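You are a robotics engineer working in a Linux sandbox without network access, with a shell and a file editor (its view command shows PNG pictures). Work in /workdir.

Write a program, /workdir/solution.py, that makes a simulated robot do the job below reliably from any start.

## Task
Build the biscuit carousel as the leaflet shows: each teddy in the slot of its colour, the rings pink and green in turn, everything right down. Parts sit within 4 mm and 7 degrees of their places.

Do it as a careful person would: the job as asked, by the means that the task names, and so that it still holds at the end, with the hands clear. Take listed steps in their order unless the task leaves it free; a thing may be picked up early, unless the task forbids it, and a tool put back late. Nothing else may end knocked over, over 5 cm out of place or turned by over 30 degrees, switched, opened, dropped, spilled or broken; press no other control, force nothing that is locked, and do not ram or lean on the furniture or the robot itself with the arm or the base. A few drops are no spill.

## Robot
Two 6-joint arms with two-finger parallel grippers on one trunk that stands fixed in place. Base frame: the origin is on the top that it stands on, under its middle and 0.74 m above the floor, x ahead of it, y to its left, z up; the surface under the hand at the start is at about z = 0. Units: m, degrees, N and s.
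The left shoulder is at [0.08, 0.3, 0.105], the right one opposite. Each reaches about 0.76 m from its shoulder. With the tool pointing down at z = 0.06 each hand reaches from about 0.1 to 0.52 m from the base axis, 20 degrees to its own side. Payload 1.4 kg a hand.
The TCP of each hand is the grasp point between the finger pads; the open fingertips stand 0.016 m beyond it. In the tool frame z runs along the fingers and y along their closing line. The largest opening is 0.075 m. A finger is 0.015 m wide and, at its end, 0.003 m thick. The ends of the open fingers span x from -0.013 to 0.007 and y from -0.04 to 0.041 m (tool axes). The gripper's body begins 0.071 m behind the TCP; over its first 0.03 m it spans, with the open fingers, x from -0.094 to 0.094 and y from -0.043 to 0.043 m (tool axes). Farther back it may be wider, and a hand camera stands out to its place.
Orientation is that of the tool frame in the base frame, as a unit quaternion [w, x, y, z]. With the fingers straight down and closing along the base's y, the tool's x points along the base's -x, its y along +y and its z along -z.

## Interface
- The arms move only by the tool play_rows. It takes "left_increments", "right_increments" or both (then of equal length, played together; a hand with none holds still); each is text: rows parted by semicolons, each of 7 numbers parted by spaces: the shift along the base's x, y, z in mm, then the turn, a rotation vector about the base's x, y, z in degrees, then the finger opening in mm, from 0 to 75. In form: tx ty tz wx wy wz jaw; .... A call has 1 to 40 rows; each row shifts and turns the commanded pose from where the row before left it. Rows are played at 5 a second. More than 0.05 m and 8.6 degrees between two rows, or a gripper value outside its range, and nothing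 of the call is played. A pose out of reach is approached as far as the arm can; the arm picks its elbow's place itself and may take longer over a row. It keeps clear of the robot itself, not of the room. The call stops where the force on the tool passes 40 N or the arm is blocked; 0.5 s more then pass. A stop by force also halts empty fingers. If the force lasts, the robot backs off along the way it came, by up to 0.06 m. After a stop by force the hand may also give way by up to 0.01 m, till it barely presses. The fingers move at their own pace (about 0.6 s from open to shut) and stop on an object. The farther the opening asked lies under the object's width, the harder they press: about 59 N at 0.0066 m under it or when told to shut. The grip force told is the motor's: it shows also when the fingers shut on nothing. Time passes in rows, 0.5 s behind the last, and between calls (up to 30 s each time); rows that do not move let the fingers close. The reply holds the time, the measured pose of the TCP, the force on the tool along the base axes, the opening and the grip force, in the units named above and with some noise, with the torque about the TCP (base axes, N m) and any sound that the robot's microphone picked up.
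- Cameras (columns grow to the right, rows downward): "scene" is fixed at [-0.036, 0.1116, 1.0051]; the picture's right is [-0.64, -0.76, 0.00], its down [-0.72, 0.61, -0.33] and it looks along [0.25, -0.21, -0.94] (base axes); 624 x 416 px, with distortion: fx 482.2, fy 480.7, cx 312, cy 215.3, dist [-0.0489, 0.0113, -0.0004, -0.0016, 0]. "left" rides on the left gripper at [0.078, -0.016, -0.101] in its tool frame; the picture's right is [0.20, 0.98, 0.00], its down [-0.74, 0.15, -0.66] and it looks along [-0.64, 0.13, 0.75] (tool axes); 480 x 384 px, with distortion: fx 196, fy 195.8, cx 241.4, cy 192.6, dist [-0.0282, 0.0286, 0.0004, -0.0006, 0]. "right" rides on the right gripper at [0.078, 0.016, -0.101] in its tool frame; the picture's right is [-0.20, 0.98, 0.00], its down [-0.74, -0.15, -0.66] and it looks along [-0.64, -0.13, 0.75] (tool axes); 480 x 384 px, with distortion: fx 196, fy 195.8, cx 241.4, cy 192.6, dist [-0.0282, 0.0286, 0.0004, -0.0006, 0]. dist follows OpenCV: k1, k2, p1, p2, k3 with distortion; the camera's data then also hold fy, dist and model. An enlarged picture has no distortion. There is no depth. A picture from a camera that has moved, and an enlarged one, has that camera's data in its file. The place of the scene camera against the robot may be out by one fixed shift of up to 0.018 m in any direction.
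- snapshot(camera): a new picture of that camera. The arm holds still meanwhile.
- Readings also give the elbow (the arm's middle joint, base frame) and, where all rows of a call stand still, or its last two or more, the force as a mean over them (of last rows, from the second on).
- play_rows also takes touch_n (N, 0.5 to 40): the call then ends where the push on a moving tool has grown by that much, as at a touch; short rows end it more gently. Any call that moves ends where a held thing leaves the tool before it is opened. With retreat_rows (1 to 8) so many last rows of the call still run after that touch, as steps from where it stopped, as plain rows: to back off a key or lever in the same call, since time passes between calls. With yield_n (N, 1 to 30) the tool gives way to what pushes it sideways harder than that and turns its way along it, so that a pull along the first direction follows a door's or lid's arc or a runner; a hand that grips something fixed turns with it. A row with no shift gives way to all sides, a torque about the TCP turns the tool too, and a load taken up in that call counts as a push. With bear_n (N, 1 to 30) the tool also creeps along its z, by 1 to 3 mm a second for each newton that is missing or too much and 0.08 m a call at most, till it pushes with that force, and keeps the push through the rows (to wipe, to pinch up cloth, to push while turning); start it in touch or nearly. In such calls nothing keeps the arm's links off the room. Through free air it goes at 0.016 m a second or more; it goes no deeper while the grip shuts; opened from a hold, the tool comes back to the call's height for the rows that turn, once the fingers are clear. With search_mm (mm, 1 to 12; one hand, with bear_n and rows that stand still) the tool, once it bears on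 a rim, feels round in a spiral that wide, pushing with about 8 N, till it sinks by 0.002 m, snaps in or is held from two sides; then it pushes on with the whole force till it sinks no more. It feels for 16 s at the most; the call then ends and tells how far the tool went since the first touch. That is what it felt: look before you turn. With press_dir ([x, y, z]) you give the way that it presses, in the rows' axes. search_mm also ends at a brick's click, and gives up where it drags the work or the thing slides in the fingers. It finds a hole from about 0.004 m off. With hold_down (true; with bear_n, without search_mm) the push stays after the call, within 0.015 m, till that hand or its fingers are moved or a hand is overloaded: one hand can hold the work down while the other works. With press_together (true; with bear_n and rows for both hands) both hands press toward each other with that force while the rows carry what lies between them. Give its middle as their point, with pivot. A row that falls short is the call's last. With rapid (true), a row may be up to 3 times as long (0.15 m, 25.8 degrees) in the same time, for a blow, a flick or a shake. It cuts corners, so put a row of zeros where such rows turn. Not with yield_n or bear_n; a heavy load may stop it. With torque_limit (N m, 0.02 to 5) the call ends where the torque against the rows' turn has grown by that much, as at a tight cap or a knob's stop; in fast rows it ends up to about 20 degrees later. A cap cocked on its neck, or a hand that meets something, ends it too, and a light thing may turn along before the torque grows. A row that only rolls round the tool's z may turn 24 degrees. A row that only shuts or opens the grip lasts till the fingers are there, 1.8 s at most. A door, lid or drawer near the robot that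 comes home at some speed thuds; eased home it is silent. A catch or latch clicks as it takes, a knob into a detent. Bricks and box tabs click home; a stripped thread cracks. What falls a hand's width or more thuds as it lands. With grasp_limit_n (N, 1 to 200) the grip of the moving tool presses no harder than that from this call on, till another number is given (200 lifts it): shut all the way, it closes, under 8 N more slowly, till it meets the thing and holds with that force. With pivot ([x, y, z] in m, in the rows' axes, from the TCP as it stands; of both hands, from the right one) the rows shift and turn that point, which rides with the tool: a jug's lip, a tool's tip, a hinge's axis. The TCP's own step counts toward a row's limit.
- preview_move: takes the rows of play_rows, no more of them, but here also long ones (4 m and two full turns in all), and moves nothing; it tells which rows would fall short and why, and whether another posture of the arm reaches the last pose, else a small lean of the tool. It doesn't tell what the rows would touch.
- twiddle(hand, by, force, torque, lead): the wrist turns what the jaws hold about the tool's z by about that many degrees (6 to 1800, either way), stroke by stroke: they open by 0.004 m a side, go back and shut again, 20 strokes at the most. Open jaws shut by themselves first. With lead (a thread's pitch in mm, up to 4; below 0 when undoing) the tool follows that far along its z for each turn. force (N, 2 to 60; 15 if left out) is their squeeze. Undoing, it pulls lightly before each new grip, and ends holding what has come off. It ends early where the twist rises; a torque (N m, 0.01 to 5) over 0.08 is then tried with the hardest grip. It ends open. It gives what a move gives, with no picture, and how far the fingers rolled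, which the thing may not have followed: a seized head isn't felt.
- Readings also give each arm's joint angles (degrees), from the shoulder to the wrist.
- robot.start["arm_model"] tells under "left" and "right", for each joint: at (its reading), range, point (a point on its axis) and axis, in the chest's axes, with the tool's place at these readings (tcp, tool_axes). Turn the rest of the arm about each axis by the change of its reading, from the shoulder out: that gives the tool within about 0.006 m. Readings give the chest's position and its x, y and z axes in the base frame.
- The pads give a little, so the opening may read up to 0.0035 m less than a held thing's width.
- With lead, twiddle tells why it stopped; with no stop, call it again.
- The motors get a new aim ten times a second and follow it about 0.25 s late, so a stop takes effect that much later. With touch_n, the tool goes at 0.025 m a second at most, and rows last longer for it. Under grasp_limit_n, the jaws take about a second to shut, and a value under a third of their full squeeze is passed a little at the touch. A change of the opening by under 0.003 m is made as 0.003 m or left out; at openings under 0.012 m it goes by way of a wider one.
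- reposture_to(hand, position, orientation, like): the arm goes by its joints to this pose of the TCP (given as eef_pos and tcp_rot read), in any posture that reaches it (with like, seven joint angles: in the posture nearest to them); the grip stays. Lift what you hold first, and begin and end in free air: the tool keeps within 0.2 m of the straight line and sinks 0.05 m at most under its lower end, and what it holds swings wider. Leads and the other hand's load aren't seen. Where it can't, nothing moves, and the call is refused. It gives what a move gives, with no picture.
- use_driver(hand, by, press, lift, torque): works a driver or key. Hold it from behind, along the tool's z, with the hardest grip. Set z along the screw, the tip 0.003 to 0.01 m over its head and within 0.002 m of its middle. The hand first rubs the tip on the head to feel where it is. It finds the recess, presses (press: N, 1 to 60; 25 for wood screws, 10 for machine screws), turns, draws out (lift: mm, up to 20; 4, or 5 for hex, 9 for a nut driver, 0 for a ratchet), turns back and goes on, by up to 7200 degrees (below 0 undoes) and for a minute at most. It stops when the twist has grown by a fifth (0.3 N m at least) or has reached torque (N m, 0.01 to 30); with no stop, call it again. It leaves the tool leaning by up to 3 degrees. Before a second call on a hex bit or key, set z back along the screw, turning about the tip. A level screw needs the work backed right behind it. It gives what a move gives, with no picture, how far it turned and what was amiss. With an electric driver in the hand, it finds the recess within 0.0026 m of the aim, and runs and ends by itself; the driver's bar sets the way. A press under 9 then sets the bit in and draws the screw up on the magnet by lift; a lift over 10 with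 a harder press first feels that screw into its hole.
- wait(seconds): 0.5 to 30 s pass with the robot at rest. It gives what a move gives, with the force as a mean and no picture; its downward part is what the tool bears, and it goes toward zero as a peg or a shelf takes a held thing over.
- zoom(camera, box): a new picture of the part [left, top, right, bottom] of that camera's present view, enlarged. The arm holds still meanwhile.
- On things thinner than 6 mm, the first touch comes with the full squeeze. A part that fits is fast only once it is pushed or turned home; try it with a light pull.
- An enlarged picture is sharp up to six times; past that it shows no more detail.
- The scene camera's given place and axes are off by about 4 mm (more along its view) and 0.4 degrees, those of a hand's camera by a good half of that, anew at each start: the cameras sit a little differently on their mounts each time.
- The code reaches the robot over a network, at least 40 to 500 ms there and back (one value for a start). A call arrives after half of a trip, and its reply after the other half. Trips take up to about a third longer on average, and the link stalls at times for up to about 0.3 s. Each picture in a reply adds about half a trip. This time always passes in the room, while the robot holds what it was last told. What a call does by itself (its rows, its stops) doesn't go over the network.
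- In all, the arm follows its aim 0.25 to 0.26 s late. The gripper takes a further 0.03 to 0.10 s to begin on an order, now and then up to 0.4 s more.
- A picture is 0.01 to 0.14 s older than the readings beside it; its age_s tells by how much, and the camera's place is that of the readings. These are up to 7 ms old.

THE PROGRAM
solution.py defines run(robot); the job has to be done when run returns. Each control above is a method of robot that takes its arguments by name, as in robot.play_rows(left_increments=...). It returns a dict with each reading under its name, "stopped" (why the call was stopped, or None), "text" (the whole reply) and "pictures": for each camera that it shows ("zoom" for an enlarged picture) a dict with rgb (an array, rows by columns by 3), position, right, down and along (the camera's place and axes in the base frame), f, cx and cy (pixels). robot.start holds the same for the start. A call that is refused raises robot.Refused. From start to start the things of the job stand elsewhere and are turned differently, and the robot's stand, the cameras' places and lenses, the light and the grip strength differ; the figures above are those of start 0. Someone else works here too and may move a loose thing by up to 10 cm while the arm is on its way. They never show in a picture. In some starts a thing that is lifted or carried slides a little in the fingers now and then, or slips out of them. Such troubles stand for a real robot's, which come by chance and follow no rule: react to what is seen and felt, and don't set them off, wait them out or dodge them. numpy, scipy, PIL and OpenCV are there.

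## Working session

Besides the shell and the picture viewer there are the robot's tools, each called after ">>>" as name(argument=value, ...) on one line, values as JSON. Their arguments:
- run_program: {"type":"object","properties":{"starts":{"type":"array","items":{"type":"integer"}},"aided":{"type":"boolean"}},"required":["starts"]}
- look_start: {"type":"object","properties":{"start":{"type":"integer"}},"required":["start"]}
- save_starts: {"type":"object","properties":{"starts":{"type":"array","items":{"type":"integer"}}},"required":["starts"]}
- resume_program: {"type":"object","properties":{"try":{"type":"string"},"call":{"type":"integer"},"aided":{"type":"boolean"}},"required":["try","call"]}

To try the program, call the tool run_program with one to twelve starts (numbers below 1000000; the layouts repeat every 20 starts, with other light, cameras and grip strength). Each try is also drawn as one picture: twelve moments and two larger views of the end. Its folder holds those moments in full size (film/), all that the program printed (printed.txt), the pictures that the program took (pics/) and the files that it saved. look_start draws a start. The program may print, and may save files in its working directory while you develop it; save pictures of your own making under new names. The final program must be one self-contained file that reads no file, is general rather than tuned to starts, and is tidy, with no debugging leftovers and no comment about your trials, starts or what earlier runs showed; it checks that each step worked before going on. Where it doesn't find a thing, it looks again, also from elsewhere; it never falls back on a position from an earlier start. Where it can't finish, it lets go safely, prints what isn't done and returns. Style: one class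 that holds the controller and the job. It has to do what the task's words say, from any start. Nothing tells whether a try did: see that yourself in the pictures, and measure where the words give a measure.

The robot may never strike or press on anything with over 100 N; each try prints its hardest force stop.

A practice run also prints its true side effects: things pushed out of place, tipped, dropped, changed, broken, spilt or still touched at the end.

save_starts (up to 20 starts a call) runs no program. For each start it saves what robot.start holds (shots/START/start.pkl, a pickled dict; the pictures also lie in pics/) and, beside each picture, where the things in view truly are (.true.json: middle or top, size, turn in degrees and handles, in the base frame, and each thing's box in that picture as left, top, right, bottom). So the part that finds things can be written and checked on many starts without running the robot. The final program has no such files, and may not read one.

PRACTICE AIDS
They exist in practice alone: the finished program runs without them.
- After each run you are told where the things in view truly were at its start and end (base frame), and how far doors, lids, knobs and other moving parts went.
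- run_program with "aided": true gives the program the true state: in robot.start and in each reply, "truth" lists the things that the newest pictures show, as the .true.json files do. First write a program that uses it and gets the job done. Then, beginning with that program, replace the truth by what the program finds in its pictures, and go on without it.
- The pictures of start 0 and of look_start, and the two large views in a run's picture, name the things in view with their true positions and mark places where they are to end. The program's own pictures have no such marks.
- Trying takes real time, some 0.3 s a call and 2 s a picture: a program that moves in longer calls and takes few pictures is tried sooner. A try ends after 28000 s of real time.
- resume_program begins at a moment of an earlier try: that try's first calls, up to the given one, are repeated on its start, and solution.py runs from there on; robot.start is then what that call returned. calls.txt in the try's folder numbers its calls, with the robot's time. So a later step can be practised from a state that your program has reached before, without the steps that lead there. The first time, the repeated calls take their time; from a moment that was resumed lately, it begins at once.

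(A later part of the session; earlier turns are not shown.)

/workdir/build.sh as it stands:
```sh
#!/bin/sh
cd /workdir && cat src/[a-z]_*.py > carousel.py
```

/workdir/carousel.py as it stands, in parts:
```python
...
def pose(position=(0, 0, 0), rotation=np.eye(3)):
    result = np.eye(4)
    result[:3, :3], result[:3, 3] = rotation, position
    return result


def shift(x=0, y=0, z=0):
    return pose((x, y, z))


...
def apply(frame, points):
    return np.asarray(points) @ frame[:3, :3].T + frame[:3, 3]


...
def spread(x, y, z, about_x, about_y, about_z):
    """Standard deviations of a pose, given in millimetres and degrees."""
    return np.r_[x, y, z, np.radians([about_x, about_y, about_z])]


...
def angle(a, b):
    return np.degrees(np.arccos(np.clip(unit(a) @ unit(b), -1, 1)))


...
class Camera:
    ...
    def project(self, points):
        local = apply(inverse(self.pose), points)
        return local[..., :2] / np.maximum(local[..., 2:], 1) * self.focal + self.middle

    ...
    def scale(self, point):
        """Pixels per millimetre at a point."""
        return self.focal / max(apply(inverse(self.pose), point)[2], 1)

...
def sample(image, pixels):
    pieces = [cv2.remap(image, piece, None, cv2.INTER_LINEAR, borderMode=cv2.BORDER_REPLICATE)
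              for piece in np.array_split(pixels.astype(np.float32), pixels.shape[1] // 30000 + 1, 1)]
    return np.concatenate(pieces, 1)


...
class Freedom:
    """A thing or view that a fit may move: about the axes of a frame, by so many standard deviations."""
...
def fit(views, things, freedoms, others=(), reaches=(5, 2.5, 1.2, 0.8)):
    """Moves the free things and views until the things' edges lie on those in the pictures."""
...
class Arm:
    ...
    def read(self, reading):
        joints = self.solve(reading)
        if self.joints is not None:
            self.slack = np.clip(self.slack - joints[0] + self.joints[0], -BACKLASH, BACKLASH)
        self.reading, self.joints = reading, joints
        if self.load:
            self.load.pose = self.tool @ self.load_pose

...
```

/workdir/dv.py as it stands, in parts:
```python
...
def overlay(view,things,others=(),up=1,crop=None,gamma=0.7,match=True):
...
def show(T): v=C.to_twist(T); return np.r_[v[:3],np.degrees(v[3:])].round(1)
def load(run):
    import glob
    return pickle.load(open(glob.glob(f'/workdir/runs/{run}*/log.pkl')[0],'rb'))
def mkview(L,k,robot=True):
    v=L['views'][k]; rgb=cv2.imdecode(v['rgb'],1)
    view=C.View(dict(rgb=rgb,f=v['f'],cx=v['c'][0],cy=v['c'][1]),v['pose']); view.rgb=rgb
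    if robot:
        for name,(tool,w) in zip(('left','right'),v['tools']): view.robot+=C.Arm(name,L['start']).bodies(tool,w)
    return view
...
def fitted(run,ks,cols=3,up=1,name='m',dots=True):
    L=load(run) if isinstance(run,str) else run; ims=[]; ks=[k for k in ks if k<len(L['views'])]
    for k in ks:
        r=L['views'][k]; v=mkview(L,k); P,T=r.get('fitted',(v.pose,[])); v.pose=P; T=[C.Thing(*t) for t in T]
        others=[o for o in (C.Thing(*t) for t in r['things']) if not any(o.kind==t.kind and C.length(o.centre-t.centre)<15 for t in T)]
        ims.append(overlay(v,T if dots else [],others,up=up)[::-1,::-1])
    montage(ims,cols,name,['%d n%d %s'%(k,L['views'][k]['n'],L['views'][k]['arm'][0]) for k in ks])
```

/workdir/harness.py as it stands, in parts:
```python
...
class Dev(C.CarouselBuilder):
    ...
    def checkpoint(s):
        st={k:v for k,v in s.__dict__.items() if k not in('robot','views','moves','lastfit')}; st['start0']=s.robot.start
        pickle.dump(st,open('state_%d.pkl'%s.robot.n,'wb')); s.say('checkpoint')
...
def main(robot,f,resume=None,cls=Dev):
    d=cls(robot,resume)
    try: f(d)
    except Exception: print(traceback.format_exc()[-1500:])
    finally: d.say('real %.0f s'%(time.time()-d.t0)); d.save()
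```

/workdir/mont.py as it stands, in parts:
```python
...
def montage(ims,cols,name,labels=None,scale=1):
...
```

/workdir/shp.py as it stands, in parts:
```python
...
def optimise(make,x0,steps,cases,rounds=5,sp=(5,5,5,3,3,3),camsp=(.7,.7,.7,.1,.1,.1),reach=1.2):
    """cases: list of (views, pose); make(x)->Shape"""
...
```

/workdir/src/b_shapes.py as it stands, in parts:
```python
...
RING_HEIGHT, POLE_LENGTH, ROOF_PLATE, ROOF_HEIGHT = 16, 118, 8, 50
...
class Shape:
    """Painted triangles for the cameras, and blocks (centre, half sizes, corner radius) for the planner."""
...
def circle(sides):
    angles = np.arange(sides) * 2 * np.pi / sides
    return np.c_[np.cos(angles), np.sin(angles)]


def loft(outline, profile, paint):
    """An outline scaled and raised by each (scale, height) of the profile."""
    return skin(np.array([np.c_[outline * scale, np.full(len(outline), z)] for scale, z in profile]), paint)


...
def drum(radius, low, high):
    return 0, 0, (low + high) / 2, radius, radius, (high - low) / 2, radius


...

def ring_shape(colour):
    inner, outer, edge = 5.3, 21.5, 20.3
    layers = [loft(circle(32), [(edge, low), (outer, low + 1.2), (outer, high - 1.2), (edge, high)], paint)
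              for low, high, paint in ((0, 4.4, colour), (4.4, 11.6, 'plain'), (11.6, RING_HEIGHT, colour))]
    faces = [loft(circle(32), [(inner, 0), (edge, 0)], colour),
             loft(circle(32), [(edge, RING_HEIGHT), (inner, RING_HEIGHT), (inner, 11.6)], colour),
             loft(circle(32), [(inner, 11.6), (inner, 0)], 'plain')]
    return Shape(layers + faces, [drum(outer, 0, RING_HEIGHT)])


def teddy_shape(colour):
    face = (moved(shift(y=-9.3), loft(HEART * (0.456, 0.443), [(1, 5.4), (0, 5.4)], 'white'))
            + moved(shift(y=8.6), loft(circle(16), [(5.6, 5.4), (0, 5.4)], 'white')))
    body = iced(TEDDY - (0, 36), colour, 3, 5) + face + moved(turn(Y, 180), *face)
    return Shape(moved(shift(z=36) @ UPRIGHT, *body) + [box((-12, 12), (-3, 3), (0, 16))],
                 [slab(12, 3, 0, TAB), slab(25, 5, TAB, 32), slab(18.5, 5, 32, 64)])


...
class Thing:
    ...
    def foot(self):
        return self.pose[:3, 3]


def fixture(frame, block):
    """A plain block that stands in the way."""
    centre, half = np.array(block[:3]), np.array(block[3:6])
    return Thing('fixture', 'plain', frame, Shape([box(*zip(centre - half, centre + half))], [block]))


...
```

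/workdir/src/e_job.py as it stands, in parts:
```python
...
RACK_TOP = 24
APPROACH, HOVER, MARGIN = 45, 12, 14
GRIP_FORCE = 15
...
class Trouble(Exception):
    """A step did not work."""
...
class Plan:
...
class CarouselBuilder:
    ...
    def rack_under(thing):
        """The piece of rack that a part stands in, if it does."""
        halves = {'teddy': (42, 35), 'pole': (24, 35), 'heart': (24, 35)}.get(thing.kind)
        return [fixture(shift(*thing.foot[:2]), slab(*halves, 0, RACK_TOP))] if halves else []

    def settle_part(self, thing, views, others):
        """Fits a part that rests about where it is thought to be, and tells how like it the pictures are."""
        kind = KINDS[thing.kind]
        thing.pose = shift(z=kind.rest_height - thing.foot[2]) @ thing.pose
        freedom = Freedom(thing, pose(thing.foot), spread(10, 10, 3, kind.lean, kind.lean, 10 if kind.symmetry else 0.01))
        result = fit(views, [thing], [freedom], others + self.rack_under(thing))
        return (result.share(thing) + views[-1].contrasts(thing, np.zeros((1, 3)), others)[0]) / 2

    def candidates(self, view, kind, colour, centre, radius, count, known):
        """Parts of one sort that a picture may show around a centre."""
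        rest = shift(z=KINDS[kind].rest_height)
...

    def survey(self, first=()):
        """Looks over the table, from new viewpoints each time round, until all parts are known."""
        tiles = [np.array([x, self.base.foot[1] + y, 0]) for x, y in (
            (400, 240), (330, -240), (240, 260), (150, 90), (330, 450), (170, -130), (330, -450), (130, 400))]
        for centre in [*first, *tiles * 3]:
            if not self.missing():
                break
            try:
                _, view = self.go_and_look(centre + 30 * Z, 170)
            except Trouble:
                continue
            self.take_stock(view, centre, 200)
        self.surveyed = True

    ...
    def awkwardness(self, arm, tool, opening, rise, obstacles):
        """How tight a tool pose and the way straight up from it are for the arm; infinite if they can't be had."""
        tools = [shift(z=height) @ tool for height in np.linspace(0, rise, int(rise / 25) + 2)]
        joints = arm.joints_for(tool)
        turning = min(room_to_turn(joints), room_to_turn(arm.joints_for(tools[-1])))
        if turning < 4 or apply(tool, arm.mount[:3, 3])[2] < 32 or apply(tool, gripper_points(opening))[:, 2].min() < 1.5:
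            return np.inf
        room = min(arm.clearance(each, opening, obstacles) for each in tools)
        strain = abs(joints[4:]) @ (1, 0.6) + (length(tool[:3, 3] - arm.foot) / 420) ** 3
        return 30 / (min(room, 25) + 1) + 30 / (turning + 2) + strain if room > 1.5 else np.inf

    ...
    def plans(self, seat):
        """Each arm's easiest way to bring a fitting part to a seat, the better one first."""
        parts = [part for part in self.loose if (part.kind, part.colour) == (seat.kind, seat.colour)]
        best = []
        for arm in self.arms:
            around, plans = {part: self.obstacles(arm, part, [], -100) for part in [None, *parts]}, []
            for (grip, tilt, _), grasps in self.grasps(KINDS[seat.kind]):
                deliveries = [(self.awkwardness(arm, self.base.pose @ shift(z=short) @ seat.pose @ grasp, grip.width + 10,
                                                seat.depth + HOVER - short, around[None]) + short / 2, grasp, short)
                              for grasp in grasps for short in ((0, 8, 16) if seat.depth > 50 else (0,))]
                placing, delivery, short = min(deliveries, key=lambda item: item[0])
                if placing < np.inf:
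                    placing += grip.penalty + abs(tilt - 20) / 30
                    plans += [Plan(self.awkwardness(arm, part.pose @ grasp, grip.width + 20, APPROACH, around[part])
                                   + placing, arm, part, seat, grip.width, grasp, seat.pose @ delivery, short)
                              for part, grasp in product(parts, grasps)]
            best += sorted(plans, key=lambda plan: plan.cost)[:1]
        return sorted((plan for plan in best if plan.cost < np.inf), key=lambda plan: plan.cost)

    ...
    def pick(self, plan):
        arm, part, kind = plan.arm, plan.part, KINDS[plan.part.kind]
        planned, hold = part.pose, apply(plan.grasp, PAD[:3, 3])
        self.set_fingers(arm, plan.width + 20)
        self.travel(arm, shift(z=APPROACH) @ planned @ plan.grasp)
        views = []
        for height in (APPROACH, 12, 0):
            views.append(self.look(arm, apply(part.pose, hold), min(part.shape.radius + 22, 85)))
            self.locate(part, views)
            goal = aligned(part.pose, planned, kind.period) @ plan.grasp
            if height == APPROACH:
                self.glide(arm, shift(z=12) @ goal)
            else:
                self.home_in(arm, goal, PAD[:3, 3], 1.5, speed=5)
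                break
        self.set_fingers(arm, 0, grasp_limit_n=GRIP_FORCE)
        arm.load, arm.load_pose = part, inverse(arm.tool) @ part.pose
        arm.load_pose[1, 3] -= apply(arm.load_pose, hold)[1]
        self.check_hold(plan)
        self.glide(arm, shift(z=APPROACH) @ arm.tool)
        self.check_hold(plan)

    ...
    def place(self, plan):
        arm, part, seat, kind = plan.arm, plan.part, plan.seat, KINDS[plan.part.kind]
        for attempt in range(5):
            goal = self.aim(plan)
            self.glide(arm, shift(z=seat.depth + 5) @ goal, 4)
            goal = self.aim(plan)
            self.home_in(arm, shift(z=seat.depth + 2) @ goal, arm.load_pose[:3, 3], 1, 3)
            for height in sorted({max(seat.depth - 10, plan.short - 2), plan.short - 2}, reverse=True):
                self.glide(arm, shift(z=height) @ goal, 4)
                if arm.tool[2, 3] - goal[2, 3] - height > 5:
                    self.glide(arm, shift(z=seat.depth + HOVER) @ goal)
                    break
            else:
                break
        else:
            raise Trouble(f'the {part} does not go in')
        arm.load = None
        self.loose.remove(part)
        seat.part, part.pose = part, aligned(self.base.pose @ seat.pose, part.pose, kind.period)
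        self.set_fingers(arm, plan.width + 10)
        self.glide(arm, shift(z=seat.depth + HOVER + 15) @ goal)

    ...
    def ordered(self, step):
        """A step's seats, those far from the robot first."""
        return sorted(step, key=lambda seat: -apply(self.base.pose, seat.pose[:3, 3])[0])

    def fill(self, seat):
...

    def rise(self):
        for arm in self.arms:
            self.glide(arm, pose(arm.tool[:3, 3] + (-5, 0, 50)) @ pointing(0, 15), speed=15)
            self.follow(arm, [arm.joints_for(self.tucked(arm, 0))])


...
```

>>> run_program(starts=[4], aided=true)

```text
start 4: the program ran to its end; ended at 210 s after 79 calls; force stops 0; side effects: none; picture: runs/012_start4/film.png
truly, at the start (base frame, m): carousel base middle [0.364, -0.054, 0.065], turned -89.0 degrees; carousel teddy middle [0.401, 0.175, 0.042], turned -90.0 degrees; striped sugar pole middle [0.466, 0.301, 0.067], turned -90.0 degrees; meringue middle [0.267, -0.217, 0.017], turned -87.0 degrees; carousel teddy middle [0.401, 0.295, 0.042], turned -90.0 degrees; striped sugar pole middle [0.466, 0.253, 0.067], turned -90.0 degrees; meringue middle [0.27, -0.267, 0.017], turned -87.0 degrees; carousel teddy middle [0.401, 0.115, 0.042], turned -90.0 degrees; striped sugar pole middle [0.466, 0.205, 0.067], turned -90.0 degrees; meringue middle [0.272, -0.317, 0.017], turned -87.0 degrees; carousel teddy middle [0.401, 0.235, 0.042], turned -90.0 degrees; striped sugar pole middle [0.466, 0.157, 0.067], turned -90.0 degrees; meringue middle [0.275, -0.367, 0.017], turned -87.0 degrees; ring biscuit middle [0.315, 0.315, 0.016], turned 150.0 degrees; ring biscuit middle [0.331, 0.205, 0.016], turned -90.0 degrees; ring biscuit middle [0.331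, 0.123, 0.016], turned -90.0 degrees
truly, at the end (base frame, m): carousel base middle [0.364, -0.054, 0.065], turned -89.0 degrees; carousel teddy middle [0.401, 0.175, 0.042], turned -90.0 degrees; striped sugar pole middle [0.466, 0.301, 0.067], turned -90.0 degrees; carousel teddy middle [0.401, 0.295, 0.042], turned -90.0 degrees; striped sugar pole middle [0.466, 0.253, 0.067], turned -90.0 degrees; carousel teddy middle [0.401, 0.115, 0.042], turned -90.0 degrees; striped sugar pole middle [0.466, 0.205, 0.067], turned -90.0 degrees; meringue middle [0.272, -0.317, 0.017], turned -87.0 degrees; carousel teddy middle [0.401, 0.235, 0.042], turned -90.0 degrees; striped sugar pole middle [0.466, 0.157, 0.067], turned -90.0 degrees; meringue middle [0.275, -0.367, 0.017], turned -87.0 degrees; ring biscuit middle [0.315, 0.315, 0.016], turned 150.0 degrees; ring biscuit middle [0.344, 0.269, 0.016], turned -92.0 degrees; ring biscuit middle [0.331, 0.123, 0.016], turned -90.0 degrees; ring biscuit middle [0.275, 0.393, 0.008], turned 38.0 degrees; ring biscuit middle [0.363, -0.054, 0.036], turned -180.0 degrees
 9.8] moved [-1.3 -3.5  2.  -1.9  0.7 -0. ] TRUE [331. 123.  16.] yaw -90.0 tilt 0
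[59 t173]  held width 40.0 force 13.2
[62 t177]  sight v23 shares 0.76/293 0.92/213 part [-0.8  0.5  1.1 -0.4 -1.  -0. ] base [ 0.8  0.3 -0.9  0.2  0.3  0.1] TRUE [331. 123.  16.] yaw -90.0 tilt 0
[63 t180]   glide [  0.7   0.1 -12.7] miss [-0.3 -0.3 -2.2] F [0.2, 1.2, 1.3]
[65 t180]  sight v25 shares 0.73/286 0.92/232 part [ 0.3 -0.2  0.1  0.9 -0.   0.4] base [ 0.2  0.6 -1.3  0.2  0.3  0.1] TRUE [331. 123.  16.] yaw -90.0 tilt 0
[66 t182]   glide [-0.3  0.9 -0.8] miss [ 1.1 -0.6 -1.5] F [-0.7, -0.7, 0.4]
[67 t183]   glide [-1.1  0.6  1.4] miss [ 0.  -0.6 -2.4] F [1.8, 1.8, 1.1]
[68 t185]   glide [-0.1  0.5  2.3] miss [-0.5  0.2 -1. ] F [0.9, 0.5, 0.0]
[69 t186]   glide [  0.5  -0.2 -11.1] miss [0.4 0.4 0.1] F [0.3, -0.5, 1.3]
[70 t192]   glide [ -0.2  -0.5 -87.1] miss [-0.1  0.1  0.1] F [0.5, 0.1, 1.0]
[74 t197]  sight v27 shares 0.87/242 0.90/278 part [ 0.3 -0.6 -2.2  0.7 -0.5  2.4] base [ 0.8  0.  -2.   0.3 -0.1  0. ] TRUE [331. 123.  16.] yaw -90.0 tilt 0
[74 t197]  INSPECT [0.6 0.6]
[74 t197] checkpoint
[76 t204] PLAN green ring left cost 12 tilt 24 width 43 short 0
[79 t210]  locate v29 like 0.00 [337.9 206.3   7.9] moved [0. 0. 0. 0. 0. 0.] TRUE [344. 269.  16.] yaw -92.0 tilt 0
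Traceback (most recent call last):
  File "/workdir/harness.py", line 75, in main
    try: f(d)
         ~^^^
  File "solution.py", line 6, in go
    for seat in d.ordered(step): d.fill(seat); d.checkpoint()
                                 ~~~~~~^^^^^^
  File "/workdir/carousel.py", line 1290, in fill
    self.pick(plan)
    ~~~~~~~~~^^^^^^
  File "/workdir/harness.py", line 66, in pick
    s.say('PLAN',p.seat,p.arm.name,'cost %.0f tilt %.0f width %d short %d'%(p.cost,angle(p.grasp[:3,2],-Z),p.width,p.short)); s.tag=str(p.seat); super().pick(p); s.say(' held width %.1f force %s'%(p.arm.width,s.robot.last[p.arm.name+'_grasp_force']))
                                                                                                                                                 ~~~~~~~~~~~~^^^
  File "/workdir/carousel.py", line 1210, in pick
    self.locate(part, views)
    ~~~~~~~~~~~^^^^^^^^^^^^^
  File "/workdir/harness.py", line 54, in locate
    try: super().locate(part,views)
         ~~~~~~~~~~~~~~^^^^^^^^^^^^
  File "/workdir/carousel.py", line 1105, in locate
    raise Trouble(f'the {part} is not where it was')
carousel.Trouble: the green ring is not where it was

[79 t210] real 176 s
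```

```bash
cd /workdir && head -14 runs/012_start4/printed.txt | cut -c1-420; sed -n '55,60p' runs/012_start4/calls.txt | cut -c1-150; python3 -c "
import dv; dv.fitted('012',range(21,30))"
```

```text
[39 t123] base [366.1 -52.9   0.    0.    0.    1. ]
[39 t123] checkpoint
[41 t127] stock v16 purple teddy 0.85 [406. 117.   6.]; yellow teddy 0.86 [403. 239.   8.]; pink teddy 0.90 [405. 178.   7.]; green teddy 0.79 [405. 300.   7.]; pink ring 0.89 [337. 122.   2.]; green ring 0.84 [338. 206.  -0.]; red pole 0.77 [469. 307.   6.]; red pole 0.74 [470. 209.   6.]; red pole 0.72 [465. 163.   6.]; red pole 0.69 [473. 257.   6.]; pink heart 0.75 [467. 112.  10.];
[43 t136] stock v17 pink roof 0.90 [ 401. -286.    3.]; pale meringue 0.90 [ 280. -369.    4.]; pale meringue 0.87 [ 273. -270.    4.]; pale meringue 0.84 [ 279. -319.    2.]; pale meringue 0.69 [ 273. -216.    1.];
[45 t140] stock v18 pink ring 0.86 [320. 317.   3.]; pink ring 0.83 [189.  97.   2.];
[47 t146] stock v19
[49 t149] stock v20 green ring 0.86 [275. 400.  -6.];
[49 t149] []
[49 t149] checkpoint
[50 t158] PLAN pink ring right cost 13 tilt 45 width 43 short 8
[53 t163]  locate v21 like 0.87 [190.9  99.2   7.8] moved [ 2.1  2.6 -2.4 -1.2 -1.8  0. ] TRUE [331. 123.  16.] yaw -90.0 tilt 0
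[55 t165]  locate v22 like 0.72 [189.7  95.9   9.8] moved [-1.3 -3.5  2.  -1.9  0.7 -0. ] TRUE [331. 123.  16.] yaw -90.0 tilt 0
[59 t173]  held width 40.0 force 13.2
[62 t177]  sight v23 shares 0.76/293 0.92/213 part [-0.8  0.5  1.1 -0.4 -1.  -0. ] base [ 0.8  0.3 -0.9  0.2  0.3  0.1] TRUE [331. 123.  16.] yaw -90.0 tilt 0
55 165.7 s zoom
56 167.4 s play_rows
57 168.6 s play_rows
58 171.0 s play_rows
59 173.2 s play_rows
60 177.2 s play_rows
```

View /workdir/v/m.png

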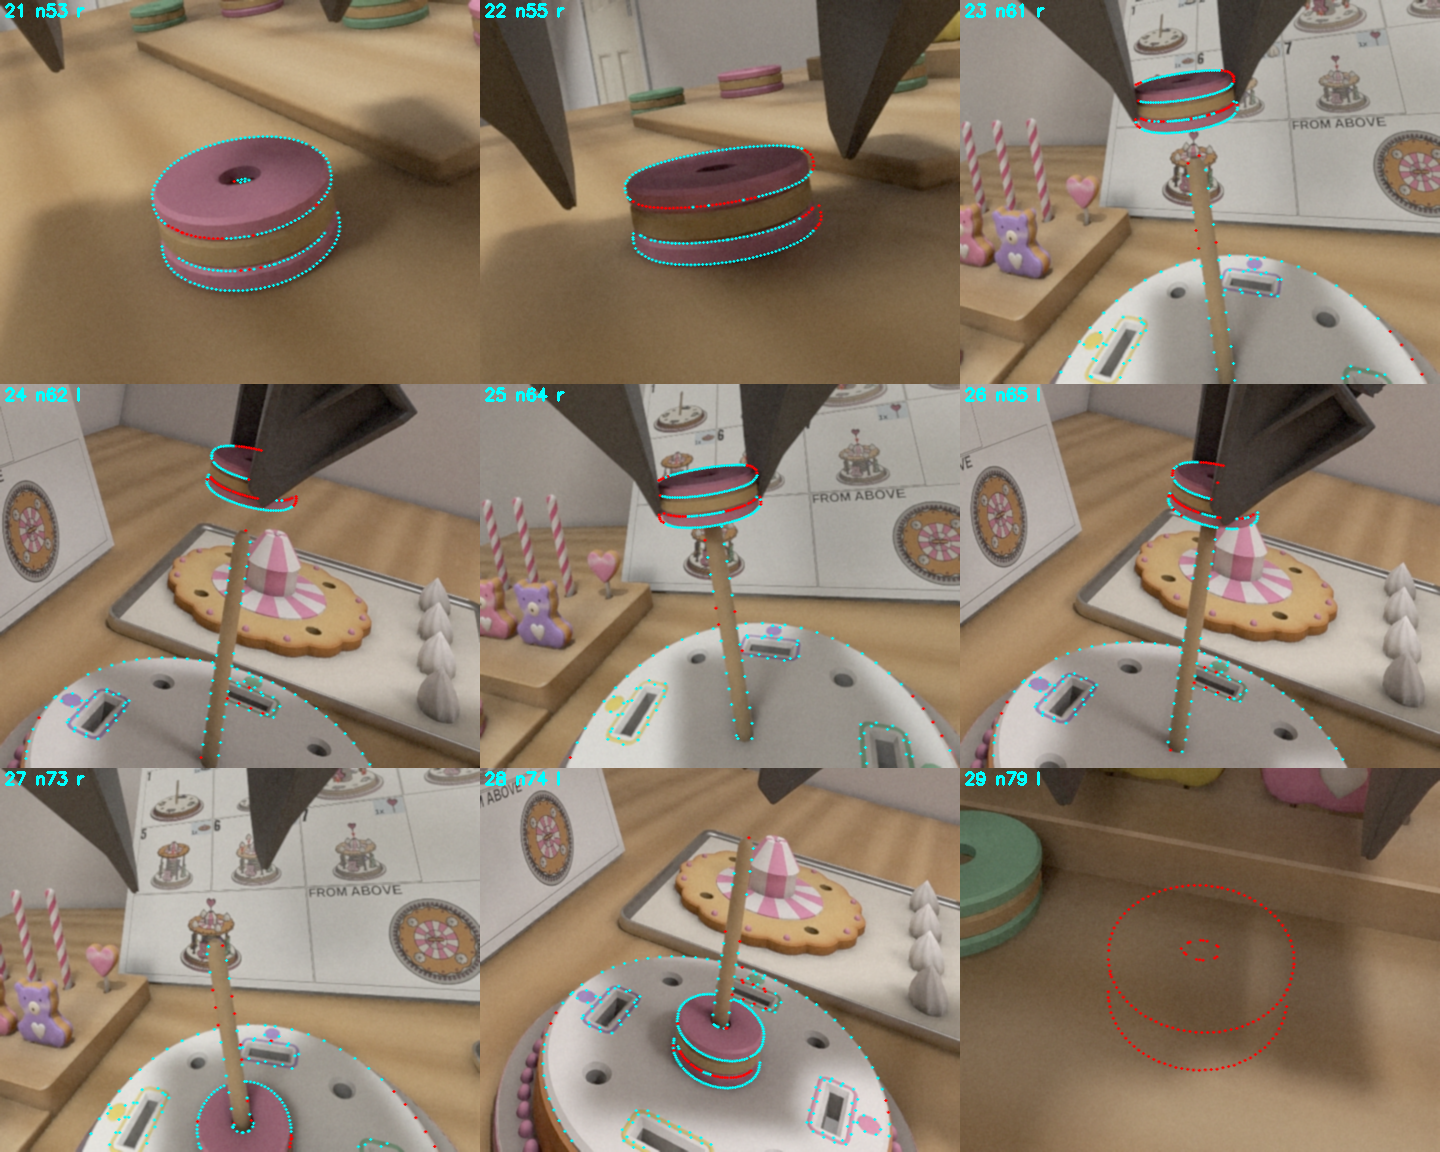

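```bash
cd /workdir && python3 - <<'E'
s=open('src/e_job.py').read()
s=s.replace('''    def rise(self):''','''    def complete(self, seat):
        for _ in range(5):
            try:
                self.survey()
                return self.fill(seat)
            except Trouble as trouble:
                print(f'Trying again: {trouble}.')
                self.recover()
        raise Trouble(f'the {seat} could not be placed')

    def recover(self):
        for arm in self.arms:
            if arm.load:
                raise RuntimeError('load')

    def rise(self):''')
s=s.replace("def survey(self, first=()):","def survey(self):").replace("for centre in [*first, *tiles * 3]:","tiles, self.lost = [*self.lost * 2, *tiles * 3], []\n        for centre in tiles:")
open('src/e_job.py','w').write(s)
E
./build.sh; cat > solution.py <<'E'
import sys; sys.path.insert(0,'/workdir')
from harness import *
def go(d):
    for step in d.steps[:7]:
        for seat in d.ordered(step):
            if not seat.part: d.complete(seat); d.checkpoint()
def run(robot): main(robot,go,('012',74))
E
python3 -c "import solution"
```

```text
(no output)
```

>>> resume_program(try="012_start4", call=74, aided=true)

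```text
start 4: the program ran to its end; ended at 214 s after 7 calls; force stops 0; side effects: none; picture: runs/013_start4/film.png
truly, at the start (base frame, m): carousel base middle [0.364, -0.054, 0.065], turned -89.0 degrees; carousel teddy middle [0.401, 0.175, 0.042], turned -90.0 degrees; striped sugar pole middle [0.466, 0.301, 0.067], turned -90.0 degrees; meringue middle [0.267, -0.217, 0.017], turned -87.0 degrees; carousel teddy middle [0.401, 0.295, 0.042], turned -90.0 degrees; striped sugar pole middle [0.466, 0.253, 0.067], turned -90.0 degrees; meringue middle [0.27, -0.267, 0.017], turned -87.0 degrees; carousel teddy middle [0.401, 0.115, 0.042], turned -90.0 degrees; striped sugar pole middle [0.466, 0.205, 0.067], turned -90.0 degrees; meringue middle [0.272, -0.317, 0.017], turned -87.0 degrees; carousel teddy middle [0.401, 0.235, 0.042], turned -90.0 degrees; striped sugar pole middle [0.466, 0.157, 0.067], turned -90.0 degrees; meringue middle [0.275, -0.367, 0.017], turned -87.0 degrees; ring biscuit middle [0.315, 0.315, 0.016], turned 150.0 degrees; ring biscuit middle [0.331, 0.205, 0.016], turned -90.0 degrees; ring biscuit middle [0.331, 0.123, 0.016], turned -90.0 degrees
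truly, at the end (base frame, m): carousel base middle [0.364, -0.054, 0.065], turned -89.0 degrees; carousel teddy middle [0.401, 0.175, 0.042], turned -90.0 degrees; striped sugar pole middle [0.466, 0.301, 0.067], turned -90.0 degrees; carousel teddy middle [0.401, 0.295, 0.042], turned -90.0 degrees; striped sugar pole middle [0.466, 0.253, 0.067], turned -90.0 degrees; carousel teddy middle [0.401, 0.115, 0.042], turned -90.0 degrees; striped sugar pole middle [0.466, 0.205, 0.067], turned -90.0 degrees; meringue middle [0.272, -0.317, 0.017], turned -87.0 degrees; carousel teddy middle [0.401, 0.235, 0.042], turned -90.0 degrees; striped sugar pole middle [0.466, 0.157, 0.067], turned -90.0 degrees; meringue middle [0.275, -0.367, 0.017], turned -87.0 degrees; ring biscuit middle [0.315, 0.315, 0.016], turned 150.0 degrees; ring biscuit middle [0.344, 0.269, 0.016], turned -92.0 degrees; ring biscuit middle [0.331, 0.123, 0.016], turned -90.0 degrees; ring biscuit middle [0.275, 0.393, 0.008], turned 38.0 degrees; ring biscuit middle [0.363, -0.054, 0.036], turned -180.0 degrees
[76 t204] PLAN green ring left cost 12 tilt 24 width 43 short 0
[79 t210]  locate v0 like 0.00 [337.9 206.3   7.9] moved [0. 0. 0. 0. 0. 0.] TRUE [344. 269.  16.] yaw -92.0 tilt 0
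Trying again: the green ring is not where it was.
[81 t213] stock v1 green ring 0.80 [346. 272.   2.];
Trying again: no arm can bring a green ring to its seat.
Trying again: no arm can bring a green ring to its seat.
Trying again: no arm can bring a green ring to its seat.
Trying again: no arm can bring a green ring to its seat.
Traceback (most recent call last):
  File "/workdir/harness.py", line 75, in main
    try: f(d)
         ~^^^
  File "solution.py", line 6, in go
    if not seat.part: d.complete(seat); d.checkpoint()
                      ~~~~~~~~~~^^^^^^
  File "/workdir/carousel.py", line 1306, in complete
    raise Trouble(f'the {seat} could not be placed')
carousel.Trouble: the green ring could not be placed

[81 t213] real 23 s
```

```bash
cd /workdir && cat > t8.py <<'E'
from shp import *
L=load('012'); ims=[]
def VV(k):
    v=mkview(L,k); v.pose=L['views'][k]['fitted'][0]; return v
def P(k): return L['views'][k]['fitted'][1][0][2]
def ring(x,colour='pink'):
    outer,core,ch,t,H,inner=x; edge=outer-ch
    layers = [loft(circle(32), [(r-ch, low), (r, low + ch), (r, high - ch), (r-ch, high)], paint)
              for low, high, paint,r in ((0, t, colour,outer), (t, H-t, 'plain',core), (H-t, H, colour,outer))]
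    faces = [loft(circle(32), [(inner, 0), (edge, 0)], colour), loft(circle(32), [(edge, H), (inner, H), (inner, H-t)], colour), loft(circle(32), [(inner, H-t), (inner, 0)], 'plain')]
    return Shape(layers + faces)
cases=[([VV(23),VV(24)],P(23)),([VV(25),VV(26)],P(25)),([VV(27),VV(28)],P(27)),([VV(21)],P(21)),([VV(22)],P(22))]
x,ps=optimise(ring,[21.2,21.2,1.0,4,16,5.2],[.2,.3,.3,.3,.2,.2],cases,rounds=6,camsp=(.1,.1,.1,.02,.02,.02))
for c,p in zip(cases,ps):
    t=Thing('x','x',p,ring(x)); print(show(p))
    for v in c[0]: ims.append(overlay(v,[t],up=min(5,150/v.scale(t.centre)/t.shape.radius),crop=(t.centre,160)))
v=mkview(L,16); A,B=np.meshgrid(np.arange(345,515,.5),np.arange(60,345,.5)); im=sample(v.colours,v.project(np.stack([A,B,0*A+22],-1))); im=(255*(im/255)**.7).astype(np.uint8); im[:,10::20]=(0,255,255); im[::40,::4]=(0,0,255)
im=im.transpose(1,0,2); ims+= [im[:320,:320],im[:320,250:]]
montage(ims,4,'m')
E
python3 t8.py
```

```text
0 0.808 [21.03 21.5   0.97  4.3  15.8   5.4 ]
1 0.537 [20.77 21.8   0.52  4.6  15.78  5.6 ]
2 0.525 [20.71 22.11  0.35  4.55 15.76  5.4 ]
3 0.499 [20.94 22.4   0.57  4.49 15.72  5.48]
4 0.513 [20.94 22.11  0.91  4.47 15.78  5.57]
5 0.482 [20.96 22.37  0.66  4.5  15.74  5.6 ]
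[367.1 -52.6 148.1   1.4  -1.4 -40.2]
[366.6 -53.4 132.8   0.3   0.1 -43.4]
[366.4 -53.5  26.3   0.5   0.1 -41.2]
[189.9  97.1   1.    0.2   0.6  -0.2]
[189.9  97.9   1.5   0.    0.4   0.6]
```

View /workdir/v/m.png

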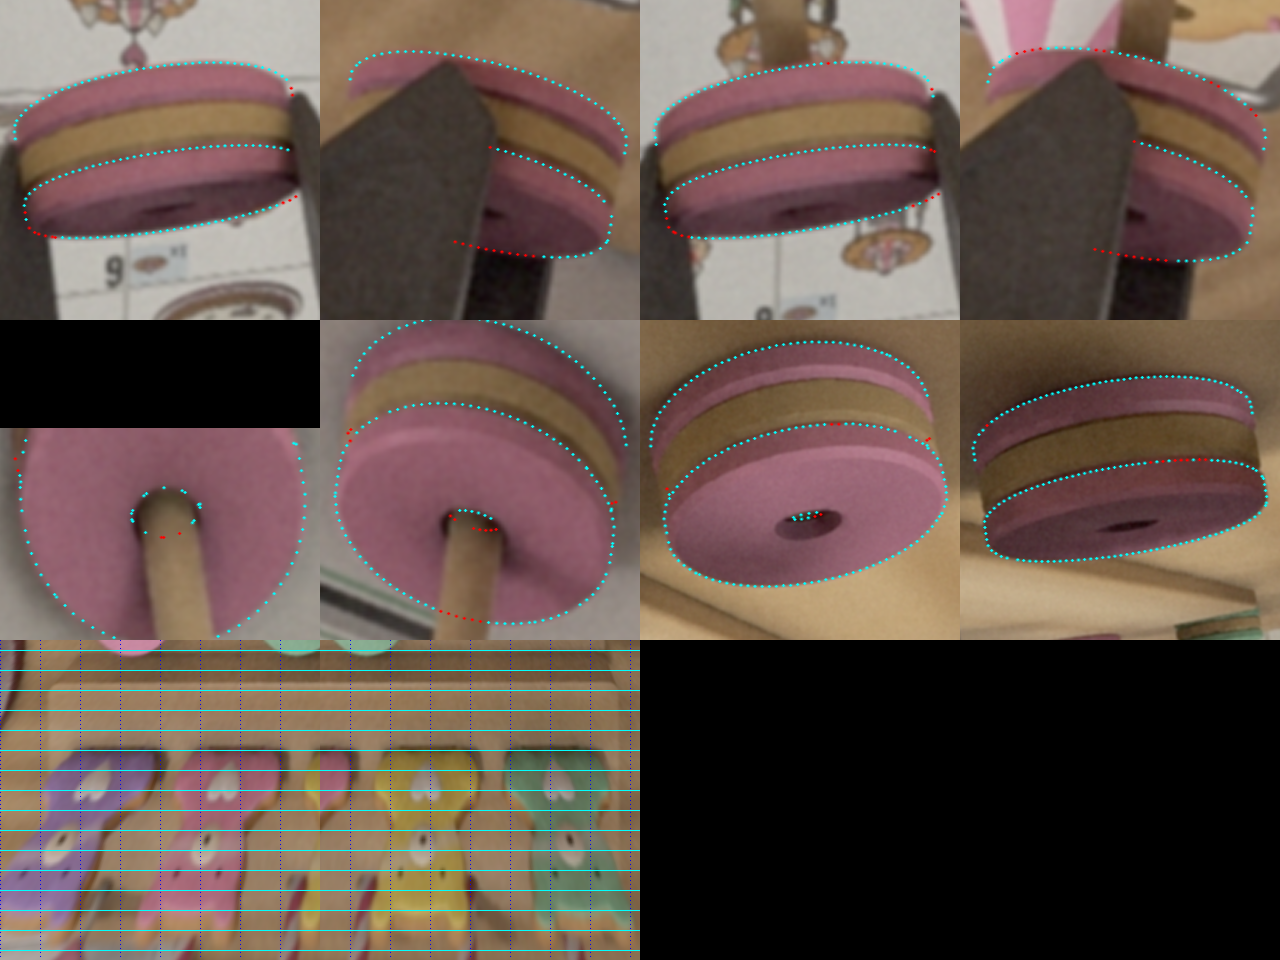

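```bash
cd /workdir && python3 - <<'E'
s=open('src/b_shapes.py').read()
a=s.index('def ring_shape'); b=s.index('def teddy_shape')
s=s[:a]+'''def ring_shape(colour):
    layers = [loft(circle(32), [(20.2, low), (radius, low + 0.8), (radius, high - 0.8), (20.2, high)], paint)
              for low, high, radius, paint in ((0, 4.5, 21, colour), (4.5, 11.5, 21.7, 'plain'), (11.5, 16, 21, colour))]
    faces = [loft(circle(32), [(5.5, 0), (20.2, 0)], colour),
             loft(circle(32), [(20.2, 16), (5.5, 16), (5.5, 11.5)], colour),
             loft(circle(32), [(5.5, 11.5), (5.5, 0)], 'plain')]
    return Shape(layers + faces, [drum(21.5, 0, RING_HEIGHT)])


'''+s[b:]
open('src/b_shapes.py','w').write(s)
s=open('src/e_job.py').read()
s=s.replace("'teddy': (42, 35)","'teddy': (39, 35)")
s=s.replace("plan.width + 20","plan.width + SPARE").replace("plan.width + 10","plan.width + SPARE").replace("grip.width + 20","grip.width + SPARE").replace("grip.width + 10","grip.width + SPARE")
s=s.replace("APPROACH, HOVER, MARGIN = 45, 12, 14","APPROACH, HOVER, MARGIN, SPARE = 45, 12, 14, 13")
s=s.replace("""        return 30 / (min(room, 25) + 1) + 30 / (turning + 2) + strain if room > 1.5 else np.inf""","""        tightness = 30 / (np.clip(room, 1.5, 25) + 1) + 8 * max(1.5 - room, 0)
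        return tightness + 30 / (turning + 2) + strain if room > -3 else np.inf""")
s=s.replace("""        result = fit(views, [thing], [freedom], others + self.rack_under(thing))
""","""        result = fit(views, [thing], [freedom], others + self.rack_under(thing))
        if thing.kind == 'ring' and angle(thing.pose[:3, 2], Z) < 7:
            thing.pose = pose(thing.foot)
            result = fit(views, [thing], [Freedom(thing, thing.pose, spread(5, 5, 3, 0.3, 0.3, 0.01))], others, (2, 1))
""")
s=s.replace("""Plan(self.awkwardness(arm, part.pose @ grasp, grip""","""Plan(self.awkwardness(arm, part.on_top @ grasp, grip""")
open('src/e_job.py','w').write(s)
s=open('src/b_shapes.py').read()
s=s.replace('''        return self.pose[:3, 3]

''','''        return self.pose[:3, 3]

    @property
    def on_top(self):
        """Its pose, raised where an error of measurement puts it into the table."""
        return shift(z=max(0, -apply(self.pose, self.shape.triangles)[..., 2].min())) @ self.pose

''')
open('src/b_shapes.py','w').write(s)
E
./build.sh; python3 -c "import solution"
```

```text
(no output)
```

>>> resume_program(try="012_start4", call=74, aided=true)

```text
start 4: the program ran to its end; ended at 711 s after 292 calls; force stops 0; side effects: cr pole0 is still touched; picture: runs/014_start4/film.png
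truly, at the start (base frame, m): carousel base middle [0.364, -0.054, 0.065], turned -89.0 degrees; carousel teddy middle [0.401, 0.175, 0.042], turned -90.0 degrees; striped sugar pole middle [0.466, 0.301, 0.067], turned -90.0 degrees; meringue middle [0.267, -0.217, 0.017], turned -87.0 degrees; carousel teddy middle [0.401, 0.295, 0.042], turned -90.0 degrees; striped sugar pole middle [0.466, 0.253, 0.067], turned -90.0 degrees; meringue middle [0.27, -0.267, 0.017], turned -87.0 degrees; carousel teddy middle [0.401, 0.115, 0.042], turned -90.0 degrees; striped sugar pole middle [0.466, 0.205, 0.067], turned -90.0 degrees; meringue middle [0.272, -0.317, 0.017], turned -87.0 degrees; carousel teddy middle [0.401, 0.235, 0.042], turned -90.0 degrees; striped sugar pole middle [0.466, 0.157, 0.067], turned -90.0 degrees; meringue middle [0.275, -0.367, 0.017], turned -87.0 degrees; ring biscuit middle [0.315, 0.315, 0.016], turned 150.0 degrees; ring biscuit middle [0.331, 0.205, 0.016], turned -90.0 degrees; ring biscuit middle [0.331, 0.123, 0.016], turned -90.0 degrees
truly, at the end (base frame, m): carousel base middle [0.363, -0.053, 0.065], turned -90.0 degrees; carousel teddy middle [0.305, -0.054, 0.047], turned -90.0 degrees; striped sugar pole middle [0.405, -0.093, 0.089], turned -139.0 degrees; meringue middle [0.267, -0.217, 0.017], turned -87.0 degrees; carousel teddy middle [0.363, -0.111, 0.047], turned 179.0 degrees; striped sugar pole middle [0.465, 0.253, 0.067], turned -90.0 degrees; meringue middle [0.27, -0.267, 0.017], turned -87.0 degrees; carousel teddy middle [0.421, -0.053, 0.047], turned -91.0 degrees; striped sugar pole middle [0.465, 0.205, 0.067], turned -90.0 degrees; meringue middle [0.272, -0.317, 0.017], turned -87.0 degrees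; carousel teddy middle [0.363, 0.005, 0.047], turned 0.0 degrees; striped sugar pole middle [0.465, 0.157, 0.067], turned -90.0 degrees; meringue middle [0.275, -0.367, 0.017], turned -87.0 degrees; ring biscuit middle [0.364, -0.054, 0.068], turned 136.0 degrees; ring biscuit middle [0.363, -0.053, 0.084], turned -134.0 degrees; ring biscuit middle [0.364, -0.053, 0.1], turned -134.0 degrees
 ] miss [ 0.8  0.4 -0.5] F [-1.8, 1.5, -0.9]
[345 t686]   glide [ -0.7  -0.6 -11.5] miss [ 0.8  0.6 -0.3] F [3.1, -3.2, 0.8]
[346 t688]   glide [ -1.1  -0.4 -13.7] miss [ 1.3  0.1 11.4] F [2.5, -1.3, 3.0]
[349 t689]  sight v92 shares 0.64/261 0.83/63 part [ 0.2 -0.  -1.2 -0.2 -0.   0.1] base [-2.4  0.5 -0.8  0.2  0.6 -0.2] TRUE [403. -94.  93.] yaw -139.0 tilt 1
[350 t692]   glide [ 3.2 -1.1 -8. ] miss [-1.4  0.2 -1.1] F [0.5, -0.4, 1.9]
[352 t692]  sight v94 shares 0.64/240 0.87/75 part [ 0.1  0.7 -0.   0.2 -0.   0.1] base [-1.8  0.1 -2.  -0.   0.3 -0.2] TRUE [405. -95.  85.] yaw -139.0 tilt 1
[353 t694]   glide [ 0.8 -0.7 -2.6] miss [ 0.5  0.8 -2.1] F [1.8, -2.3, 0.1]
[354 t696]   glide [-0.6 -0.4  2.1] miss [ 0.5  0.6 -0.5] F [2.5, -0.9, -0.6]
[355 t697]   glide [ -0.5  -0.5 -11.5] miss [0.4 0.9 0.7] F [1.5, -0.6, 0.1]
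[356 t699]   glide [ -0.2  -0.8 -14.7] miss [ 0.3 -0.1 10.6] F [1.1, -0.2, 6.1]
[359 t701]  sight v96 shares 0.63/243 0.88/75 part [ 0.3  0.3 -0.4  0.2 -0.1  0.2] base [-2.2  0.3 -1.8 -0.1  0.2 -0.3] TRUE [402. -94.  88.] yaw -139.0 tilt 2
[360 t703]   glide [ 2.3 -1.6 -3.2] miss [-0.6  1.3 -1.5] F [-0.6, 0.3, 0.7]
[362 t703]  sight v98 shares 0.65/238 0.88/83 part [ 0.1  0.4  0.  -0.1  0.1  0.2] base [-1.7  0.5 -2.   0.2  0.4 -0.1] TRUE [405. -94.  84.] yaw -139.0 tilt 1
[363 t705]   glide [ 0.7 -1.3 -1.9] miss [ 0.8  0.5 -0.4] F [-0.9, -1.0, 1.2]
[364 t707]   glide [ -0.7  -0.4 -11.6] miss [-0.  -0.3 -2.6] F [1.3, -2.1, 0.8]
[365 t709]   glide [  0.1   0.5 -11.4] miss [ 0.2 -0.7 10.7] F [0.3, -1.1, 3.3]
Trying again: the red pole does not go in.
Traceback (most recent call last):
  File "/workdir/carousel.py", line 1310, in complete
    return self.fill(seat)
           ~~~~~~~~~^^^^^^
  File "/workdir/carousel.py", line 1303, in fill
    self.place(plan)
    ~~~~~~~~~~^^^^^^
  File "/workdir/carousel.py", line 1270, in place
    raise Trouble(f'the {part} does not go in')
carousel.Trouble: the red pole does not go in

During handling of the above exception, another exception occurred:

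Traceback (most recent call last):
  File "/workdir/harness.py", line 75, in main
    try: f(d)
         ~^^^
  File "solution.py", line 6, in go
    if not seat.part: d.complete(seat); d.checkpoint()
                      ~~~~~~~~~~^^^^^^
  File "/workdir/carousel.py", line 1313, in complete
    self.recover()
    ~~~~~~~~~~~~^^
  File "/workdir/carousel.py", line 1319, in recover
    raise RuntimeError('load')
RuntimeError: load

[366 t710] real 691 s
```

```bash
cd /workdir && ls runs | tail -3 && grep -n -E "PLAN|INSPECT|held|Trying|SOUND|STOPPED|locate|checkpoint" runs/014_start4/printed.txt | cut -c1-175
```

```text
012_start4
013_start4
014_start4
1:[76 t204] PLAN green ring left cost 10 tilt 35 width 43 short 0
2:[79 t214]  locate v0 like 0.66 [271.8 400.1   7.8] moved [-3.9 -0.2  6.   1.2 -2.1  0. ] TRUE [303. 251.  16.] yaw 150.0 tilt 0
3:[81 t216]  locate v1 like 0.45 [271.8 400.1   7.8] moved [0. 0. 0. 0. 0. 0.] TRUE [303. 251.  16.] yaw 150.0 tilt 0
4:Trying again: the green ring is not where it was.
6:[83 t222] PLAN green ring left cost 10 tilt 35 width 43 short 0
7:[85 t229]  locate v3 like 0.67 [271.6 400.    8.1] moved [-3.3  0.1  4.8  0.4 -0.1  0. ] TRUE [303. 251.  16.] yaw 150.0 tilt 0
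8:[87 t231]  locate v4 like 0.56 [271.9 399.6   8.4] moved [ 0.3 -0.4  0.3 -0.1  0.1 -0. ] TRUE [303. 251.  16.] yaw 150.0 tilt 0
9:[90 t238]  held width 41.0 force 12.0
20:[106 t266]  INSPECT [0.6 0.9]
21:[106 t266] checkpoint
22:[106 t266] PLAN pink ring left cost 10 tilt 24 width 43 short 0
23:[108 t274]  locate v11 like 0.00 [320.  316.8  10.6] moved [0. 0. 0. 0. 0. 0.] TRUE [303. 251.  16.] yaw 150.0 tilt 0
24:Trying again: the pink ring is not where it was.
26:[110 t277] PLAN pink ring left cost 10 tilt 24 width 43 short 0
27:[112 t283]  locate v13 like 0.99 [301.7 252.   15.2] moved [-2.9 -3.3  3.3 -0.1 -0.4 -0. ] TRUE [303. 251.  16.] yaw 150.0 tilt 0
28:[114 t285]  locate v14 like 0.98 [301.9 252.   15. ] moved [ 0.2 -0.1 -0.2 -0.  -0.2 -0. ] TRUE [303. 251.  16.] yaw 150.0 tilt 0
29:[118 t293]  held width 41.4 force 9.5
38:[132 t315]  INSPECT [0.6 0.2]
39:[132 t315] checkpoint
40:[132 t315] PLAN green ring left cost 11 tilt 24 width 43 short 0
41:[134 t323]  locate v21 like 0.91 [331.2 207.1  14.7] moved [-6.6  0.9  7.1  0.3  2.9 -0. ] TRUE [331. 205.  16.] yaw -90.0 tilt 0
42:[136 t325]  locate v22 like 0.93 [331.4 207.   14.5] moved [ 0.2 -0.1 -0.2  0.  -0.1 -0. ] TRUE [331. 205.  16.] yaw -90.0 tilt 0
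43:[139 t332]  held width 41.4 force 12.7
54:[155 t355]  INSPECT [0.6 1.5]
55:[155 t355] checkpoint
56:[155 t355] PLAN pink ring left cost 10 tilt 35 width 43 short 0
57:[157 t362]  locate v29 like 1.00 [331.9 124.8  15.7] moved [-4.7  2.5  6.2 -0.1  2.1 -0. ] TRUE [331. 123.  16.] yaw -90.0 tilt 0
58:[159 t364]  locate v30 like 0.82 [333.1 124.7  14.7] moved [ 1.2 -0.1 -1.  -0.2 -0.1  0. ] TRUE [331. 123.  16.] yaw -90.0 tilt 0
59:[162 t371]  held width 41.4 force 11.7
70:[178 t392]  INSPECT [1.1 0.4]
71:[178 t392] checkpoint
72:[180 t398] PLAN purple teddy right cost 15 tilt 35 width 10 short 0
73:[183 t408]  locate v37 like 0.20 [406.1 116.1  38.2] moved [0. 0. 0. 0. 0. 0.] TRUE [401. 115.  42.] yaw -90.0 tilt 0
74:Trying again: the purple teddy is not where it was.
76:[187 t418] PLAN purple teddy left cost 16 tilt 24 width 10 short 0
77:[190 t426]  locate v39 like 0.58 [400.6 115.5  39.5] moved [ 0.3  3.5  1.  -0.9  0.9 -1.4] TRUE [401. 115.  42.] yaw -90.0 tilt 0
78:[192 t428]  locate v40 like 0.31 [400.6 115.5  39.5] moved [0. 0. 0. 0. 0. 0.] TRUE [401. 115.  42.] yaw -90.0 tilt 0
79:Trying again: the purple teddy is not where it was.
81:[196 t438] PLAN purple teddy right cost 15 tilt 35 width 10 short 0
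82:[199 t447]  locate v42 like 0.75 [401.  118.1  40.3] moved [ 0.7  3.2  1.9 -0.3  0.1 -0.8] TRUE [401. 115.  42.] yaw -89.0 tilt 0
83:[201 t450]  locate v43 like 0.53 [401.  115.4  41.6] moved [-3.  -0.1  1.3 -0.3  0.4 -0.1] TRUE [401. 115.  42.] yaw -89.0 tilt 0
84:[205 t457]  held width 8.6 force 29.7
94:[220 t474]  INSPECT [0.8 2.2]
95:[220 t474] checkpoint
96:[222 t482] PLAN green teddy left cost 16 tilt 24 width 35 short 0
97:[225 t488]  locate v50 like 0.67 [401.8 299.6  38. ] moved [-0.4  3.4 -0.7  0.1 -0.3  0.2] TRUE [401. 295.  42.] yaw -90.0 tilt 0
98:[227 t491]  locate v51 like 0.62 [401.1 299.2  38.8] moved [-0.4  0.6  0.9 -0.1  0.2 -0.4] TRUE [401. 295.  42.] yaw -90.0 tilt 0
99:[231 t498]  held width 36.0 force 11.6
119:[259 t538]  INSPECT [0.3 0.5]
120:[259 t538] checkpoint
121:[259 t538] PLAN yellow teddy left cost 14 tilt 45 width 10 short 0
122:[263 t552]  locate v62 like 0.78 [399.7 236.9  40.5] moved [-2.3  3.4  0.4 -0.6  1.1 -0.4] TRUE [401. 235.  42.] yaw -90.0 tilt 0
123:[265 t555]  locate v63 like 0.66 [399.7 235.7  40.3] moved [-1.2  0.1 -0.2  0.1  0.1 -0.1] TRUE [401. 235.  42.] yaw -90.0 tilt 0
124:[268 t561]  held width 8.3 force 27.1
132:[282 t583]  INSPECT [1.3 1.6]
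133:[282 t583] checkpoint
134:[283 t587] PLAN pink teddy left cost 13 tilt 45 width 10 short 0
135:[285 t596]  locate v70 like 0.82 [400.2 176.   39.9] moved [-1.8  5.2  0.9 -0.4  1.3 -0.8] TRUE [401. 175.  42.] yaw -90.0 tilt 0
136:[287 t598]  locate v71 like 0.77 [400.1 176.1  40.3] moved [ 0.2  0.   0.4  0.  -0.   0. ] TRUE [401. 175.  42.] yaw -90.0 tilt 0
137:[290 t605]  held width 9.4 force 16.4
148:[306 t625]  INSPECT [0.6 0.2]
149:[306 t625] checkpoint
150:[306 t625] PLAN red pole left cost 8 tilt 35 width 9 short 0
151:[309 t637]  locate v78 like 0.79 [465.6 306.2  65.7] moved [ 2.5  2.4  0.9 -0.3 -0.3 21.1] TRUE [465. 301.  67.] yaw -90.0 tilt 0
152:[311 t639]  locate v79 like 0.70 [467.1 306.3  69.5] moved [  -1.    -0.5    3.7    0.5    0.5 -132.2] TRUE [465. 301.  67.] yaw -90.0 tilt 0
153:[316 t648]  held width 7.9 force 39.8
188:Trying again: the red pole does not go in.
207:    if not seat.part: d.complete(seat); d.checkpoint()
```

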